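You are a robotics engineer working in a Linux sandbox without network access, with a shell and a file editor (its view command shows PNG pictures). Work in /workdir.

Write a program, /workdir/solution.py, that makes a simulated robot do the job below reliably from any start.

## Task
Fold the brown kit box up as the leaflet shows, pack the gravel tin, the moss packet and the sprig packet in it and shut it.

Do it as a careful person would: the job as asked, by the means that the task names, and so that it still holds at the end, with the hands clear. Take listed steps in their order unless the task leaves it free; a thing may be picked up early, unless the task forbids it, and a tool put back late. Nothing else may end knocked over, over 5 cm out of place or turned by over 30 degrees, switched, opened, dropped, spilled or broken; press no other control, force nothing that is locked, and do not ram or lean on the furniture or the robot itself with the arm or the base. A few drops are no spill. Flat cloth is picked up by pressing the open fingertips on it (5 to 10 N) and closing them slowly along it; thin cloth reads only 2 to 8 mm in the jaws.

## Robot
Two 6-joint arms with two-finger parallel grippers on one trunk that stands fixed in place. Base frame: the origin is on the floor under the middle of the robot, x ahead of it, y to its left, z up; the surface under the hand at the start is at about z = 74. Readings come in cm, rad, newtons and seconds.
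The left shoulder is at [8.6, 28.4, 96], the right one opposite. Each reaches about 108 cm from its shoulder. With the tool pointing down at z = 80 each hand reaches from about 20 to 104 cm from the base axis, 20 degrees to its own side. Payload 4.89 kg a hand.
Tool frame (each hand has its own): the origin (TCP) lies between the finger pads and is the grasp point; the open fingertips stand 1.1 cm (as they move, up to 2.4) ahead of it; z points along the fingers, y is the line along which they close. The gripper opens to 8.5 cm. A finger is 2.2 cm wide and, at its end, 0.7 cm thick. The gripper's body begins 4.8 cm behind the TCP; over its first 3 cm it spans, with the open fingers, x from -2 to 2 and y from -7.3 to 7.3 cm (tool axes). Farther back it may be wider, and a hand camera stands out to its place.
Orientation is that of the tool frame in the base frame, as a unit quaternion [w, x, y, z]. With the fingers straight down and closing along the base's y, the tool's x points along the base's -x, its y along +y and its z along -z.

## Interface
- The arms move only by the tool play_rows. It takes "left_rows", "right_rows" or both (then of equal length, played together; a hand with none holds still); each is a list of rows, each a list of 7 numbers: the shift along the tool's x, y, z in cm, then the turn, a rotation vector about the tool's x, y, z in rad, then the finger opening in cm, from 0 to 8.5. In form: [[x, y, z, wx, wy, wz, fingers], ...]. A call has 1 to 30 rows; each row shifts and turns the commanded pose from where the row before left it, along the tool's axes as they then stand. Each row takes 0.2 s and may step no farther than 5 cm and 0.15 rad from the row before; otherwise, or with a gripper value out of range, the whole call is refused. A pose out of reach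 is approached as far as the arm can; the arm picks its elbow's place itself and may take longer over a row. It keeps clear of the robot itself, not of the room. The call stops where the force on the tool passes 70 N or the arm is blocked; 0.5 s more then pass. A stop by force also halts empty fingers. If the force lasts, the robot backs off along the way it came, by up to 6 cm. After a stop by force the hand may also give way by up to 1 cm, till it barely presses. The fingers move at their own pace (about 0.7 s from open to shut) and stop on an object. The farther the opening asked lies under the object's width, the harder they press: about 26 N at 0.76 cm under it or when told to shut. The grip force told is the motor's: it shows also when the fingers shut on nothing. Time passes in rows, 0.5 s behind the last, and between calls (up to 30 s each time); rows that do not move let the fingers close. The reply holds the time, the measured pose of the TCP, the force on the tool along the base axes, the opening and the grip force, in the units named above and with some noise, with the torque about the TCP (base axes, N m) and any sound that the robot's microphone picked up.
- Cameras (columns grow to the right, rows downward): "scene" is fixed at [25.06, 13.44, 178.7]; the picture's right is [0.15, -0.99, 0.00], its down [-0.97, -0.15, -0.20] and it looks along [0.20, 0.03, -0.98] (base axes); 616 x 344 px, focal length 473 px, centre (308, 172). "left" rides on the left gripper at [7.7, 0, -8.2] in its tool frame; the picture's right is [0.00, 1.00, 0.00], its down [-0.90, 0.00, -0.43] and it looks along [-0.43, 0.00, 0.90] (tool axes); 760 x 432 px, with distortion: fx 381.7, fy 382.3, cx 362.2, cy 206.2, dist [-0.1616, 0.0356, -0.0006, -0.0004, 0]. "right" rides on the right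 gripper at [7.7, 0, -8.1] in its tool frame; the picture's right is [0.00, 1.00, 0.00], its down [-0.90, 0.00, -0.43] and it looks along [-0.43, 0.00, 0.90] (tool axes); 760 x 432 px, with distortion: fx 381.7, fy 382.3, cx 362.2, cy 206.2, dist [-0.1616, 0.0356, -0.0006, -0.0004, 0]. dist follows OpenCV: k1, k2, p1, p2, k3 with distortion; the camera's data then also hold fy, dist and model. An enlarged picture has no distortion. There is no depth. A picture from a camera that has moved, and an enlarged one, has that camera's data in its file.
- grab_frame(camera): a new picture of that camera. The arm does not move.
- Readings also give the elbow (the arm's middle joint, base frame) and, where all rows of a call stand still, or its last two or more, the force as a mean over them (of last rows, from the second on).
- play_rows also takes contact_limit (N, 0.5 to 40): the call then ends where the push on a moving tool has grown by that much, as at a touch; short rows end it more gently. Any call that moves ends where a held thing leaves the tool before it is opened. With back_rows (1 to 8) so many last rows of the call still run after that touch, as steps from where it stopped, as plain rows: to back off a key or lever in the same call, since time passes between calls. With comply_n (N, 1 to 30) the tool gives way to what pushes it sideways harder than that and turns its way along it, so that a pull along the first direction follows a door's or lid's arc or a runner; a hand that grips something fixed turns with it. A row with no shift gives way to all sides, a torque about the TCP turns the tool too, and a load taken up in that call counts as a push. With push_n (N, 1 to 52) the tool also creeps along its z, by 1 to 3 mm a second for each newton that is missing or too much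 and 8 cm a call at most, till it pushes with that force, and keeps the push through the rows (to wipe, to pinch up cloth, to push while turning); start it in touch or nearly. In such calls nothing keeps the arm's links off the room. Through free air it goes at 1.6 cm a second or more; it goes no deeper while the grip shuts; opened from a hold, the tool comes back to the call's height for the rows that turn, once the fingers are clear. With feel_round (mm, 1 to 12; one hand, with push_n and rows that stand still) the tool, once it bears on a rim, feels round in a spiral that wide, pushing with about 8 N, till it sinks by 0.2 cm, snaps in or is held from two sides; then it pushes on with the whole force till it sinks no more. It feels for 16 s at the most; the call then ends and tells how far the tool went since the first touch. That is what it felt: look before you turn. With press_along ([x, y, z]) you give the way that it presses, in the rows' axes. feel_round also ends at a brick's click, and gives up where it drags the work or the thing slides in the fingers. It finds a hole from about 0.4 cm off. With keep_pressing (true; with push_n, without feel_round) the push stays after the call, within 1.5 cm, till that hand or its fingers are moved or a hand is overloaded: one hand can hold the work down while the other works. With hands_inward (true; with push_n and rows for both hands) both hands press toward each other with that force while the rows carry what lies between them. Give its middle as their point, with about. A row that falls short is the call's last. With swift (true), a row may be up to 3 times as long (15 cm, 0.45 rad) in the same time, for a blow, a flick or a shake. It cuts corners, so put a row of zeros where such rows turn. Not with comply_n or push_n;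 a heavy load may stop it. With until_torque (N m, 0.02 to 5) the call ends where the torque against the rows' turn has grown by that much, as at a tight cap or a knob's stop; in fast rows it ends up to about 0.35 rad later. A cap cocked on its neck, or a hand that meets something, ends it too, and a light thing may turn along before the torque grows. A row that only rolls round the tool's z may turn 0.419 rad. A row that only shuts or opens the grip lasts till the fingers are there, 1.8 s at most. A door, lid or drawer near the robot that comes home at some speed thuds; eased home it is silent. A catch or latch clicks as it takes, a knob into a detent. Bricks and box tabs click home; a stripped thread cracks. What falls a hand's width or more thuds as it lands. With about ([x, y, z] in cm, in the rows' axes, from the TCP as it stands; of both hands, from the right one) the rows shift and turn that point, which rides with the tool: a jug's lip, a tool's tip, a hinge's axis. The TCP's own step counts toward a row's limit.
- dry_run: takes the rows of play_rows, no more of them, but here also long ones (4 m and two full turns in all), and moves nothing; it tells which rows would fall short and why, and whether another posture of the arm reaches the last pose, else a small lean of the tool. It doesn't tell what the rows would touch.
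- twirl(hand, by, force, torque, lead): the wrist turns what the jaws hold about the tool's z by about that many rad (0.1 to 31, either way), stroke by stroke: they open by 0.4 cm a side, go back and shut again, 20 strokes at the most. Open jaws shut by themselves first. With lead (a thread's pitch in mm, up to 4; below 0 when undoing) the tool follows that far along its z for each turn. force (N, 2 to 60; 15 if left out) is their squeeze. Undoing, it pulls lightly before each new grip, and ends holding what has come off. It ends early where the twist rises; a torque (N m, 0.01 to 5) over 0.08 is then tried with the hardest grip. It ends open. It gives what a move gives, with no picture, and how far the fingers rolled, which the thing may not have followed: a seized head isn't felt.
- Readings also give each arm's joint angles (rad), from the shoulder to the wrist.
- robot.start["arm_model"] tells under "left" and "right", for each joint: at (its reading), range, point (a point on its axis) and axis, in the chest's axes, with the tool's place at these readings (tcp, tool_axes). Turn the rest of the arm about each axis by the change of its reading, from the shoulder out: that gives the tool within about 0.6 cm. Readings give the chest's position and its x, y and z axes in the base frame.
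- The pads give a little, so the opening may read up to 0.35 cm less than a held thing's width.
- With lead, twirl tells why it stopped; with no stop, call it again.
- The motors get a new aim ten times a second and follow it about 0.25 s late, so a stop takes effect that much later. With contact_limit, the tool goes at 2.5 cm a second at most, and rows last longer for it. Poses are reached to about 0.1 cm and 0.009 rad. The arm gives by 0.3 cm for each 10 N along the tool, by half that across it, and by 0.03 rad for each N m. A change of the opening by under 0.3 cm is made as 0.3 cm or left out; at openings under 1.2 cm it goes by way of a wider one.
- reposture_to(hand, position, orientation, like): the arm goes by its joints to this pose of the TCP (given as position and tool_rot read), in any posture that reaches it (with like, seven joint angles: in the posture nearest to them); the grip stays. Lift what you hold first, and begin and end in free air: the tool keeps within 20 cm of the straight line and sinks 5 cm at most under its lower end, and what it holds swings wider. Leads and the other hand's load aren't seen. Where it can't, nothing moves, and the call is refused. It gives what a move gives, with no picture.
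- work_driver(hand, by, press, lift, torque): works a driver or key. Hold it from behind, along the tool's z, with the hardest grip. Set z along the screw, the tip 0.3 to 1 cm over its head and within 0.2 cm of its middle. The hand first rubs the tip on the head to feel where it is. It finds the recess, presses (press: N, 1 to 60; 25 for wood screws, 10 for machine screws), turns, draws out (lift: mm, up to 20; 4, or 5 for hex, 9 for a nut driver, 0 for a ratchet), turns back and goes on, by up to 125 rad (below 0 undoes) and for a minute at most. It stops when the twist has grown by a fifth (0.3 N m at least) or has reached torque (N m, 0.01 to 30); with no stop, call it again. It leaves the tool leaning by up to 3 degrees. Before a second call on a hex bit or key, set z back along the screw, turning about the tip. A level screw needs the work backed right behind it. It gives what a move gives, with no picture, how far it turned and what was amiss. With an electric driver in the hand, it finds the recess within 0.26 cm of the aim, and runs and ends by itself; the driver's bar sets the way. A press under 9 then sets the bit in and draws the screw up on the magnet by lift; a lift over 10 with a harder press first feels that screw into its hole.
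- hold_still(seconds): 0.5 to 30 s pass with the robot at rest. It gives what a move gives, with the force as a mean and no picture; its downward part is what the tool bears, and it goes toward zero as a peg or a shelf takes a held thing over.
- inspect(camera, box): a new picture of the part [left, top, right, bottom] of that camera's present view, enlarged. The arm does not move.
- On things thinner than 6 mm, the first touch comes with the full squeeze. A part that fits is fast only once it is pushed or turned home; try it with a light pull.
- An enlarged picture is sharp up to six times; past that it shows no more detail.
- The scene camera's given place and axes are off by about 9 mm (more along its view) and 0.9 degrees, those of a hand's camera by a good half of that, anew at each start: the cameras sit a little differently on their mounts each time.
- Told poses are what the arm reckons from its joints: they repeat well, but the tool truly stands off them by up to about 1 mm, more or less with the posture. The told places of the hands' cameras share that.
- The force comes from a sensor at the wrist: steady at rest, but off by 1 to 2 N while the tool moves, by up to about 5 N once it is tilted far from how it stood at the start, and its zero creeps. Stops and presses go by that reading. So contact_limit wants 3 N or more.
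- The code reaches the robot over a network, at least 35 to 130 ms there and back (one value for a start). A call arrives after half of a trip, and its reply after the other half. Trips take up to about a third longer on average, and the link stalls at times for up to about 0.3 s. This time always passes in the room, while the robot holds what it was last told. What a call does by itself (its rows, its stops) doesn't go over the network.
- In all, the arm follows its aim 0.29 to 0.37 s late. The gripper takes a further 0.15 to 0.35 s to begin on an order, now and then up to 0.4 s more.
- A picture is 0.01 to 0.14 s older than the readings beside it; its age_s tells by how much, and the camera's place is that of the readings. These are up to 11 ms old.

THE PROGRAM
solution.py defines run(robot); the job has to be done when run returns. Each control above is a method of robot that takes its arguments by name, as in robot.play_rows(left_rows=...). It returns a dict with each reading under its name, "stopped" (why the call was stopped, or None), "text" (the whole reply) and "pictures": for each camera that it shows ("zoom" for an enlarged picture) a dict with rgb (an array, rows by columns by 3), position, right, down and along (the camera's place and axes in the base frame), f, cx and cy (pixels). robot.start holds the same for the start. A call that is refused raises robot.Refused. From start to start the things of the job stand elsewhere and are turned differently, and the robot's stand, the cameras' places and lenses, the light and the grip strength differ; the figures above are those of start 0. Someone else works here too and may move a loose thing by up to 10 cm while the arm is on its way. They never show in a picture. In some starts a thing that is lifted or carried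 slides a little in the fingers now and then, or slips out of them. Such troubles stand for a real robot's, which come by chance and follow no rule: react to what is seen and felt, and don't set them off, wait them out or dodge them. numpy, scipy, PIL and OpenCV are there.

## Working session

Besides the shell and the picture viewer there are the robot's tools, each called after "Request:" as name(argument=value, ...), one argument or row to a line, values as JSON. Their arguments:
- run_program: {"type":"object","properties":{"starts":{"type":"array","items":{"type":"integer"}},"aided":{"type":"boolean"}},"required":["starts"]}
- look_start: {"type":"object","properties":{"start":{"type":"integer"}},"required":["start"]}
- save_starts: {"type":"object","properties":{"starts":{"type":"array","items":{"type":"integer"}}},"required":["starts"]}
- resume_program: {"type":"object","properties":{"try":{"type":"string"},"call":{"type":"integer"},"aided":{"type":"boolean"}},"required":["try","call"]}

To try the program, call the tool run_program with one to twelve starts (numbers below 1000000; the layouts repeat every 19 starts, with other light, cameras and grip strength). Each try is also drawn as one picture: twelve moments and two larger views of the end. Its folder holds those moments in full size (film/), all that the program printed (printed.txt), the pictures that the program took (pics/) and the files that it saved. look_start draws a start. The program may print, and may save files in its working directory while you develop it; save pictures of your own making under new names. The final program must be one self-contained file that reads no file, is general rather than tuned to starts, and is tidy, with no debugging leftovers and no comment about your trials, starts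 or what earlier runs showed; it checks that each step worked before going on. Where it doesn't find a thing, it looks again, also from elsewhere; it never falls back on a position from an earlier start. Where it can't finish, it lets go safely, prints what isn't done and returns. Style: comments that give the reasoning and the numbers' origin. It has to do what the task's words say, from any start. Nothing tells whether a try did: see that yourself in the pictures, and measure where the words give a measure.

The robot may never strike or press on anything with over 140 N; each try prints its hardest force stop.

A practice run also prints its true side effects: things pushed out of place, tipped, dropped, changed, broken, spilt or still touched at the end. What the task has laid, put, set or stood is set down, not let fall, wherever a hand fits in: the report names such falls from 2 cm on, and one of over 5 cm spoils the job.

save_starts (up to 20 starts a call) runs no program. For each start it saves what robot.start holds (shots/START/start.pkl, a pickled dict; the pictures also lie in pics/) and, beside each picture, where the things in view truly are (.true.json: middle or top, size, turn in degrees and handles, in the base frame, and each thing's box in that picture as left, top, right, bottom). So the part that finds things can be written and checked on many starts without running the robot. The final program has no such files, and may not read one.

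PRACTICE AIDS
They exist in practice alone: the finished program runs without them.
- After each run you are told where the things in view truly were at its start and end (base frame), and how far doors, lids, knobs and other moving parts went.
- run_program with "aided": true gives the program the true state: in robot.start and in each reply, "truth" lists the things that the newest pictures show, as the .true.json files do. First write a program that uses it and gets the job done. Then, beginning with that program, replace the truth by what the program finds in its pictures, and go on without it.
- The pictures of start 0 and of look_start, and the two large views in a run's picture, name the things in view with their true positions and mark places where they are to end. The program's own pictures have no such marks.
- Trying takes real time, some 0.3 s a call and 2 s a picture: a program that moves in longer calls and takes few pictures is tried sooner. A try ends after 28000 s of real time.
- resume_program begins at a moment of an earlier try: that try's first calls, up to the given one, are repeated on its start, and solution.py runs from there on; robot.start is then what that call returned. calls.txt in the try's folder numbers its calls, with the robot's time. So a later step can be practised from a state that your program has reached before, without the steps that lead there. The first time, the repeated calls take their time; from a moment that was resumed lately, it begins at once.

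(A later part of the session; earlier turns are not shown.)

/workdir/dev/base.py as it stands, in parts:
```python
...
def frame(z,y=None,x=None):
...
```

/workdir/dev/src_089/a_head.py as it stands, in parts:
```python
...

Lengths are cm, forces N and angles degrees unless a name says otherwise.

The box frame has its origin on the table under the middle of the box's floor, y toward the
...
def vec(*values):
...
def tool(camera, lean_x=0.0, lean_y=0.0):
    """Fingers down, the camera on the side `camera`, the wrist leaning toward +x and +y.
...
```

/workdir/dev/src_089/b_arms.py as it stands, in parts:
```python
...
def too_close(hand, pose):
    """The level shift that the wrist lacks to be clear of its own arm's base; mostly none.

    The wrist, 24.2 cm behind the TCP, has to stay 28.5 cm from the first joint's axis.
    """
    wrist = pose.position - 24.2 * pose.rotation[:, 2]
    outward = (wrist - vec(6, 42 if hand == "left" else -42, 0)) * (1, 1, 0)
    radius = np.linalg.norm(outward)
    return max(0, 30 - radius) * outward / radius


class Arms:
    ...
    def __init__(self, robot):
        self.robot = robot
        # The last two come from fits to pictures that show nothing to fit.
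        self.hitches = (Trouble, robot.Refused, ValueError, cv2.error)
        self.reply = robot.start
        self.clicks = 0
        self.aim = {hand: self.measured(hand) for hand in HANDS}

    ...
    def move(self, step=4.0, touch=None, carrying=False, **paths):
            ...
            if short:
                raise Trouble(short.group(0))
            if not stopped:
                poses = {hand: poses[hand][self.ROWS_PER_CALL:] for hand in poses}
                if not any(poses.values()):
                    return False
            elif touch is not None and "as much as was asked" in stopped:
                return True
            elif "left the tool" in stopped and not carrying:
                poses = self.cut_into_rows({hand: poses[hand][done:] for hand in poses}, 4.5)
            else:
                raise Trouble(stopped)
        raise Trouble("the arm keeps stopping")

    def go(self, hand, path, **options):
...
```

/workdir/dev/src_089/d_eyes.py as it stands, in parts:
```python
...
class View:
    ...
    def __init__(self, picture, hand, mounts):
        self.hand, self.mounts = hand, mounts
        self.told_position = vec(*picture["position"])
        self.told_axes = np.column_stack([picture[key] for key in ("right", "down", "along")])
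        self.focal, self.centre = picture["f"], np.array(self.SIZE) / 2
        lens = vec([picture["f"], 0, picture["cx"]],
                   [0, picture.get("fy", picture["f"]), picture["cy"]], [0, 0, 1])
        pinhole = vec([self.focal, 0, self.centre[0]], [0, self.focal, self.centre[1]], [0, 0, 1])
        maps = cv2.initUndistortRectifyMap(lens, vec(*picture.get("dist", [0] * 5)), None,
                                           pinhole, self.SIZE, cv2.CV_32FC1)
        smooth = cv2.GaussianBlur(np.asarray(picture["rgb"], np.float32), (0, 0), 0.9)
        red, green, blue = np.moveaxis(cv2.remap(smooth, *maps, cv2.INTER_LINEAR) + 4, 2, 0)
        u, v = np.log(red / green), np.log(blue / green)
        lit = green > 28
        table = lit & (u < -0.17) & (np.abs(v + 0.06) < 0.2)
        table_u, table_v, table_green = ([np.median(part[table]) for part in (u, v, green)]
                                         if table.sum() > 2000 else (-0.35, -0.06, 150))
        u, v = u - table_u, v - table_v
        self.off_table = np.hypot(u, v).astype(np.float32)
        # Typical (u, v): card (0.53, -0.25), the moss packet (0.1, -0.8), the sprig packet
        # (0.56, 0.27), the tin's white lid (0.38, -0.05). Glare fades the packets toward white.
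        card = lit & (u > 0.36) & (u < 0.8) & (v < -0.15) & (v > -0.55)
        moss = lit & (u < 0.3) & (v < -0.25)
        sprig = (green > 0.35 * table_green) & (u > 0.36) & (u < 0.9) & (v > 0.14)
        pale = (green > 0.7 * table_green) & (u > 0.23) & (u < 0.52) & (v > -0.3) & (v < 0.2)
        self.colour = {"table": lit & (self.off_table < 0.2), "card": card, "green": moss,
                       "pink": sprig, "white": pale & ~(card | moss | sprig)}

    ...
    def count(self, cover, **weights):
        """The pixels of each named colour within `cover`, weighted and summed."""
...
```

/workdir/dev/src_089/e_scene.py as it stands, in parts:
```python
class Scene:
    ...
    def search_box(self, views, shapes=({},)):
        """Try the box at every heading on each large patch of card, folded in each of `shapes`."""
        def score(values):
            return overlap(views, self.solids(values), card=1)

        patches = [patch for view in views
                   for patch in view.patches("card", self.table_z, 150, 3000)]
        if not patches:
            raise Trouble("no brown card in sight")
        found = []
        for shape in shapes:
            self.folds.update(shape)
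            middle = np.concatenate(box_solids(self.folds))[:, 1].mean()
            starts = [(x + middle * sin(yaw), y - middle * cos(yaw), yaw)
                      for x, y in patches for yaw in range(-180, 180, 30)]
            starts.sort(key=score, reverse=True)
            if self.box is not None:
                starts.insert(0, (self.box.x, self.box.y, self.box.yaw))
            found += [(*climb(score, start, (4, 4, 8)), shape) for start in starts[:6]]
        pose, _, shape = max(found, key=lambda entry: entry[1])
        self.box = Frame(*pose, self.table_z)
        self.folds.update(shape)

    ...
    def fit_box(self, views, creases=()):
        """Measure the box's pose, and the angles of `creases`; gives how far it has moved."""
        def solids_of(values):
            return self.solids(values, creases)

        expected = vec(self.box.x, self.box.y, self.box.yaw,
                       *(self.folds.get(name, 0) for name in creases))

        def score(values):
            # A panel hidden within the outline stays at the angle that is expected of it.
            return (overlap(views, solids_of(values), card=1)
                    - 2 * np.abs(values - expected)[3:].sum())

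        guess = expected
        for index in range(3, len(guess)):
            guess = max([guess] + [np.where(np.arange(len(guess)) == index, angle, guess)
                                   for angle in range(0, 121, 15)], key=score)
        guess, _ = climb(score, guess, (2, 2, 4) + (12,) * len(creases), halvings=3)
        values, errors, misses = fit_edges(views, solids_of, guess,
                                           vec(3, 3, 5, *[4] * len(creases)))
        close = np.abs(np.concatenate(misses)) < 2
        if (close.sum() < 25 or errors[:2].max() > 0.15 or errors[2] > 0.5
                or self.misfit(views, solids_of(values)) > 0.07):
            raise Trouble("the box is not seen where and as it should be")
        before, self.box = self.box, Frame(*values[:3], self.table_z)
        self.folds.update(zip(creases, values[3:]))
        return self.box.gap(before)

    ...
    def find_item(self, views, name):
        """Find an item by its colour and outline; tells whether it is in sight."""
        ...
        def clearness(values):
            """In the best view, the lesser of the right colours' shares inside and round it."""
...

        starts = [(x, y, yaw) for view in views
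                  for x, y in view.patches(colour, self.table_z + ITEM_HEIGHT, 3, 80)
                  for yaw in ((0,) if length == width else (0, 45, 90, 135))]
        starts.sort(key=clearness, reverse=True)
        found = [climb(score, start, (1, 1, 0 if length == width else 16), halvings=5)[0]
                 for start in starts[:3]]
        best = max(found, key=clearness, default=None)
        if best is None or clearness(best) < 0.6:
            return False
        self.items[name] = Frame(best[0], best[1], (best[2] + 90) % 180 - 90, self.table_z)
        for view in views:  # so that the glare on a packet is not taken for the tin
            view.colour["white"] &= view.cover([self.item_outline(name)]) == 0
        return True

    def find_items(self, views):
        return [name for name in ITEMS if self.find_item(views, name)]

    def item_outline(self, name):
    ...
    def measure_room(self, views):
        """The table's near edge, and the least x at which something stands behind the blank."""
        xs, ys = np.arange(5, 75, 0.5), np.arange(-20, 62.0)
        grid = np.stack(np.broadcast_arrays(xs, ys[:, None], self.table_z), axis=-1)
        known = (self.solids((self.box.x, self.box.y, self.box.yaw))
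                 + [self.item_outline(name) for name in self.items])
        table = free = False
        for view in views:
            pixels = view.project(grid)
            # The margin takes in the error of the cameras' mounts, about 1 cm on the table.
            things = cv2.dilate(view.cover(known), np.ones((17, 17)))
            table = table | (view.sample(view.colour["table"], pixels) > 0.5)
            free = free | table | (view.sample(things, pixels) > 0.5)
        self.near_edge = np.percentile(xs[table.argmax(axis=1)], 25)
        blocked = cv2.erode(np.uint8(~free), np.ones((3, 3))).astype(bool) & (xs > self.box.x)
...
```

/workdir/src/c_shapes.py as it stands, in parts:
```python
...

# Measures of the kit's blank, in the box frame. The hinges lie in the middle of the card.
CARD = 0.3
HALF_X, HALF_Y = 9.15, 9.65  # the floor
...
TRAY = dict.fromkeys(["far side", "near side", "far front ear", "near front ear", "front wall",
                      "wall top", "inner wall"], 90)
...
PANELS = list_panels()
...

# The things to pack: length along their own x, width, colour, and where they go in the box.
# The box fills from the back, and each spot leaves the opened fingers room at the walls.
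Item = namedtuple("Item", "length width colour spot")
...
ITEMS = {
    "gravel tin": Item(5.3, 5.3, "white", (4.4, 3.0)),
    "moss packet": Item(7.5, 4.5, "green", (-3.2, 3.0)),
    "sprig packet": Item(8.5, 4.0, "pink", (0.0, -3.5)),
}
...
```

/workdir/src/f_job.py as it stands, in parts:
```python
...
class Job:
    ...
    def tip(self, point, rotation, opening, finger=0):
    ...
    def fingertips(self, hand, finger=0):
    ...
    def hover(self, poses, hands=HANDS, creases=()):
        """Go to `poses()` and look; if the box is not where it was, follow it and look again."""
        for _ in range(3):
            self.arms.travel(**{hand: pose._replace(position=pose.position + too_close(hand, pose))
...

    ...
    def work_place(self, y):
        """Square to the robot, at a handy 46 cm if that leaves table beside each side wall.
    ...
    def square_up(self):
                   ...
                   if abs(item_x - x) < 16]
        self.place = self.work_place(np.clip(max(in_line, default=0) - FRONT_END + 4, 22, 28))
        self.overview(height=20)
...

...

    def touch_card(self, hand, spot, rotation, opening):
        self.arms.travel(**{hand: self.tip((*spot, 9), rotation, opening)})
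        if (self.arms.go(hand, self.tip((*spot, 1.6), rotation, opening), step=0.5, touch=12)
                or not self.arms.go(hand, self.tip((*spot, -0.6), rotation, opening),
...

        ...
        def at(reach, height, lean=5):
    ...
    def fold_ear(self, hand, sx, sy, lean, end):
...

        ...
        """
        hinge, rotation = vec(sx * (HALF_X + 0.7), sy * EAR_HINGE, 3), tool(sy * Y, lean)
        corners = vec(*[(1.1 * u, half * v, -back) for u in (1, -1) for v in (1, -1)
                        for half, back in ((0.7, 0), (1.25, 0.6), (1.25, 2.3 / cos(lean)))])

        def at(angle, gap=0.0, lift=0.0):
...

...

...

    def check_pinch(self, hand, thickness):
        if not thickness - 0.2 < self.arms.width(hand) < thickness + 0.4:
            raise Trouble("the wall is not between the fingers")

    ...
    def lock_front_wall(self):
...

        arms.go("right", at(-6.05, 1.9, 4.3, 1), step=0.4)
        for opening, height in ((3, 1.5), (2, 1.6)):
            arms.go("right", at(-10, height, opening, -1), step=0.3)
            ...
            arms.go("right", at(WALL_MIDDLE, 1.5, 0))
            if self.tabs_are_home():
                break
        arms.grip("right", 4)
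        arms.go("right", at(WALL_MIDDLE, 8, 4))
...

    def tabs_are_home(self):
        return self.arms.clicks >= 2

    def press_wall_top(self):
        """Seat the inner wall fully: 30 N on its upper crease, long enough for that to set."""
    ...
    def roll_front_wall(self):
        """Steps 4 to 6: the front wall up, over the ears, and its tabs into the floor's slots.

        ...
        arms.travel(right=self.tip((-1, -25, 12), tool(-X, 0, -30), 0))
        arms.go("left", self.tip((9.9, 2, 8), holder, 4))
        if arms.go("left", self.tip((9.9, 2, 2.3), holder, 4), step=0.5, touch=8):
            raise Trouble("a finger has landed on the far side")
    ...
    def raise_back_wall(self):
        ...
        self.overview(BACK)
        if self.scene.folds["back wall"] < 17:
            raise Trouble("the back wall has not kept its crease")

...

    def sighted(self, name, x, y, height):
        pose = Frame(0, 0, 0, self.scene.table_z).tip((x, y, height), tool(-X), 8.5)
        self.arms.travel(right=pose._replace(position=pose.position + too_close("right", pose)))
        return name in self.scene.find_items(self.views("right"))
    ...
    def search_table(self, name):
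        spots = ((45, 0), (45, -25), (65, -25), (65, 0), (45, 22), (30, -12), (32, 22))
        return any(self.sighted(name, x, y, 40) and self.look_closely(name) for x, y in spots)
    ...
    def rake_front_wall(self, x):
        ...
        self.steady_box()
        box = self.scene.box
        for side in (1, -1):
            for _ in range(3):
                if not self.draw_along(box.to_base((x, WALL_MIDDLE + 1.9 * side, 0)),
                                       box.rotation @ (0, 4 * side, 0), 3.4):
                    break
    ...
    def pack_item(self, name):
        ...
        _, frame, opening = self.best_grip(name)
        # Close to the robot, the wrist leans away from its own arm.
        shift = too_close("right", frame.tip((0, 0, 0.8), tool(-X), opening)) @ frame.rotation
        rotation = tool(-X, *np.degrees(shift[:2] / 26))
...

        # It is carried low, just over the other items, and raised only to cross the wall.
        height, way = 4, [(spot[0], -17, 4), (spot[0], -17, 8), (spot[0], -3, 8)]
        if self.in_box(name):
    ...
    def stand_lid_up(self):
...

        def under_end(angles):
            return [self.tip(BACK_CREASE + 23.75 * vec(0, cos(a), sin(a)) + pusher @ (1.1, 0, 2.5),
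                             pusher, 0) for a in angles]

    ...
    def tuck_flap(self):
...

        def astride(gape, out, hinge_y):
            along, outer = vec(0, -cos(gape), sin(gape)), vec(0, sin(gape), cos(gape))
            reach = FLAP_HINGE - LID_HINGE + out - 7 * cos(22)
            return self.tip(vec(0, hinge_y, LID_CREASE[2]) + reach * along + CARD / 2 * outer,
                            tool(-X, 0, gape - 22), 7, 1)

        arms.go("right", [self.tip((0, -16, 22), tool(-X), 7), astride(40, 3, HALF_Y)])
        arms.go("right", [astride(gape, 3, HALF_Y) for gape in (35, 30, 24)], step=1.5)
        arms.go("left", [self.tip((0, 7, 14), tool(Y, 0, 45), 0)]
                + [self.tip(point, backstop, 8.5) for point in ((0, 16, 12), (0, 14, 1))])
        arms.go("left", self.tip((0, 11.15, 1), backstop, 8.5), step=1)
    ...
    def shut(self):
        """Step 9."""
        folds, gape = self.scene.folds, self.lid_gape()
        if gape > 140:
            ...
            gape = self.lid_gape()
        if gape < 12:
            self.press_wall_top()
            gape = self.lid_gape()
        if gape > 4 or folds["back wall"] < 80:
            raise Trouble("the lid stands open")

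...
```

```bash
cd /workdir; python3 - <<'E'
def edit(p,pairs):
    s=open(p).read()
    for a,b in pairs:
        assert s.count(a)==1,(a,s.count(a)); s=s.replace(a,b)
    open(p,'w').write(s)

edit('src/a_head.py',[
('''Lengths are cm, forces N and angles degrees unless a name says otherwise.
''','''The hands' cameras find the blank by fitting a jointed model of it to its outline. The blank is
slid to where both arms reach round it; then one hand holds it while the other folds. Card springs
back, so each crease is bent well past its final angle and looked at afterward.

Lengths are cm, forces N and angles degrees unless a name says otherwise.
'''),
])
edit('src/b_arms.py',[
('''    The wrist, 24.2 cm behind the TCP, has to stay 28.5 cm from the first joint's axis.
''','''    By the arm's model the wrist lies 24.2 cm behind the TCP and the first joint's axis stands at
    (6, 42). The robot keeps the two 28.5 cm apart; 30 leaves a margin.
'''),
('''        # The last two come from fits to pictures that show nothing to fit.
''','''        # What may spoil an attempt; the last two arise where a picture shows nothing to fit.
'''),
('''            elif "left the tool" in stopped and not carrying:
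                poses''','''            elif "left the tool" in stopped and not carrying:
                # Cut anew, since the first of the remaining rows now starts from the stop.
                poses'''),
])
edit('src/c_shapes.py',[
('''# Measures of the kit's blank, in the box frame. The hinges lie in the middle of the card.
''','''# The kit's blank as measured lying flat, in the box frame. Hinges lie in the middle of the card.
'''),
('''# The things to pack: length along their own x, width, colour, and where they go in the box.
''','''# The things to pack: measured length (along their own x) and width, colour, spot in the box.
'''),
])
edit('src/d_eyes.py',[
('''        lit = green > 28
''','''        lit = green > 28  # any darker, the grain drowns the colour
'''),
('''        table_u, table_v, table_green = (''','''        # With little table in view, its colour in plain white light stands in.
        table_u, table_v, table_green = ('''),
])
edit('src/e_scene.py',[
('''        patches = [patch for view in views
''','''        # The flat blank covers about 1200 cm2 and the shut box 350; arms may hide half of either.
        patches = [patch for view in views
'''),
('''        close = np.abs(np.concatenate(misses)) < 2
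''','''        # The fingers pass edges at 0.7 cm, so the fit has to be sure to a fifth of that. A wrong
        # fit leaves well over 7 % of the card unexplained, a right one only its blurred rim.
        close = np.abs(np.concatenate(misses)) < 2
'''),
('''        if best is None or clearness(best) < 0.6:
''','''        if best is None or clearness(best) < 0.6:  # print and shaded sides take up to a third
'''),
('''        return [name for name in ITEMS if self.find_item(views, name)]
''','''        """The items in sight. The tin, being merely white, is looked for last."""
        return [name for name in reversed(ITEMS) if self.find_item(views, name)]
'''),
('''        self.near_edge = np.percentile(''','''        # The arms hide the edge in many rows of the grid, which only ever makes it seem farther.
        self.near_edge = np.percentile('''),
])
edit('src/f_job.py',[
('''        """Go to `poses()` and look; if the box is not where it was, follow it and look again."""
''','''        """Go to `poses()` and look; if the box is not where it was, follow it and look again."""
'''),
('''        self.place = self.work_place(np.clip(max(in_line''','''        # Between y = 22 and 28 the right arm still reaches the front and the left one the back.
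        self.place = self.work_place(np.clip(max(in_line'''),
('''    def touch_card(self, hand, spot, rotation, opening):
''','''    def touch_card(self, hand, spot, rotation, opening):
        """Come down briskly to 1.6 cm, then creep on till the table bears the fingertips."""
'''),
('''        corners = vec(*[(1.1 * u, half * v, -back) for u in (1, -1) for v in (1, -1)
''','''        # The shut fingers are 2.2 cm wide, 1.4 cm thick at the tips and 2.5 cm just behind them.
        corners = vec(*[(1.1 * u, half * v, -back) for u in (1, -1) for v in (1, -1)
'''),
('''    def check_pinch(self, hand, thickness):
''','''    def check_pinch(self, hand, thickness):
        """The pads' give makes a wall read a little thinner, a slanted grip a little thicker."""
'''),
('''        """Steps 4 to 6: the front wall up''','''        """Steps 4 to 6: the front wall up'''),
('''        arms.go("right", at(-6.05, 1.9, 4.3, 1), step=0.4)
''','''        # The inner finger bends the inner wall down, and the two walls are then drawn together.
        arms.go("right", at(-6.05, 1.9, 4.3, 1), step=0.4)
'''),
('''    def tabs_are_home(self):
''','''    def tabs_are_home(self):
        """Each of the two tabs clicks as its slot takes it; nothing else here clicks."""
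'''),
('''        arms.go("left", self.tip((9.9, 2, 8), holder, 4))
''','''        # The far side leans out, so the open fingers come down astride it 0.75 cm farther out.
        arms.go("left", self.tip((9.9, 2, 8), holder, 4))
'''),
('''        if self.scene.folds["back wall"] < 17:
''','''        if self.scene.folds["back wall"] < 17:  # under the lid's weight it comes back to 30
'''),
('''    def sighted(self, name, x, y, height):
''','''    def sighted(self, name, x, y, height):
        """Take a picture from over a point of the table; tells whether the item is in it."""
'''),
('''        spots = ((45, 0),''','''        """From 40 cm up, these views between them cover all the table that the arm reaches."""
        spots = ((45, 0),'''),
('''        box = self.scene.box
        for side in (1, -1):
''','''        box = self.scene.box
        # 1.9 cm from the wall's middle the fingers just pass it. At 3.4 cm they clear an item that
        # lies flat and meet one on its edge, the lowest of which is 4 cm tall.
        for side in (1, -1):
'''),
('''        # Close to the robot, the wrist leans away from its own arm.
''','''        # Close to the robot, the wrist (26 cm over the tips) leans away from its own arm.
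'''),
('''        # It is carried low, just over the other items, and raised only to cross the wall.
''','''        # A slip must not let it fall far, so it is carried just over the other items (tips at
        # 4 cm) and raised only to cross the wall (tips at 8 cm).
'''),
('''        def under_end(angles):
''','''        def under_end(angles):
            # Back wall and lid are 23.6 cm long together; the fingers reach 2.5 cm under the end.
'''),
('''        def astride(gape, out, hinge_y):
''','''        def astride(gape, out, hinge_y):
            """One finger on the lid, which gapes by `gape`, and one on the flap.

            With `out` at 0 they hold the flap square. The pushed back wall gives to `hinge_y`.
            """
'''),
('''        arms.go("left", [self.tip((0, 7, 14), tool(Y, 0, 45), 0)]
''','''        # The lid is now under the right hand; the left one goes behind the box as a backstop.
        arms.go("left", [self.tip((0, 7, 14), tool(Y, 0, 45), 0)]
'''),
('''        """Step 9."""
''','''        """Step 9, from wherever the lid stands. Within 12 degrees of shut, its flap is in."""
'''),
('''        if gape < 12:
            self.press_wall_top()
''','''        if gape < 12:
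            self.press_wall_top()  # handling the tray lets the rolled wall creep up
'''),
('''        if gape > 4 or folds["back wall"] < 80:
''','''        if gape > 4 or folds["back wall"] < 80:  # 4 degrees are what the view is good for
'''),
('''        if self.tabs_are_home():
            self.scene.folds.update(TRAY)
''','''        # Should the box have to be searched for, these are the shapes that a step can leave it in.
        if self.tabs_are_home():
            self.scene.folds.update(TRAY)
'''),
])
E
awk 'length>100 {print FILENAME": "FNR}' src/*.py; python3 - <<'E'
import sys; sys.path.insert(0,'/workdir')
import os; os.system('cd /workdir; ./mk.py final')
from solution import *
print(sum(cv2.contourArea(cv2.convexHull(np.float32(p.outline))) for p in PANELS.values()))
E
grep -h "fit_box" runs/090_start*/log.txt | grep -oE "back wall=[0-9-]+/[0-9.-]+ lid=[0-9-]+/[0-9.-]+" | awk -F'[=/ ]' '$4>80{d=($3+$6)-($4+$7); print d}' | sort -n | sed -n '1p;$p'
```

```text
1478.3785090198508
-3.4
-0.5
```

```bash
cd /workdir; sed -i 's/The flat blank covers about 1200 cm2 and the shut box 350; arms may hide half of either./The flat blank covers 1480 cm2 and the shut box 350; the arms may hide half of either./' src/e_scene.py; SAVE=0 ./mk.py dev -
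```

```text
(no output)
```

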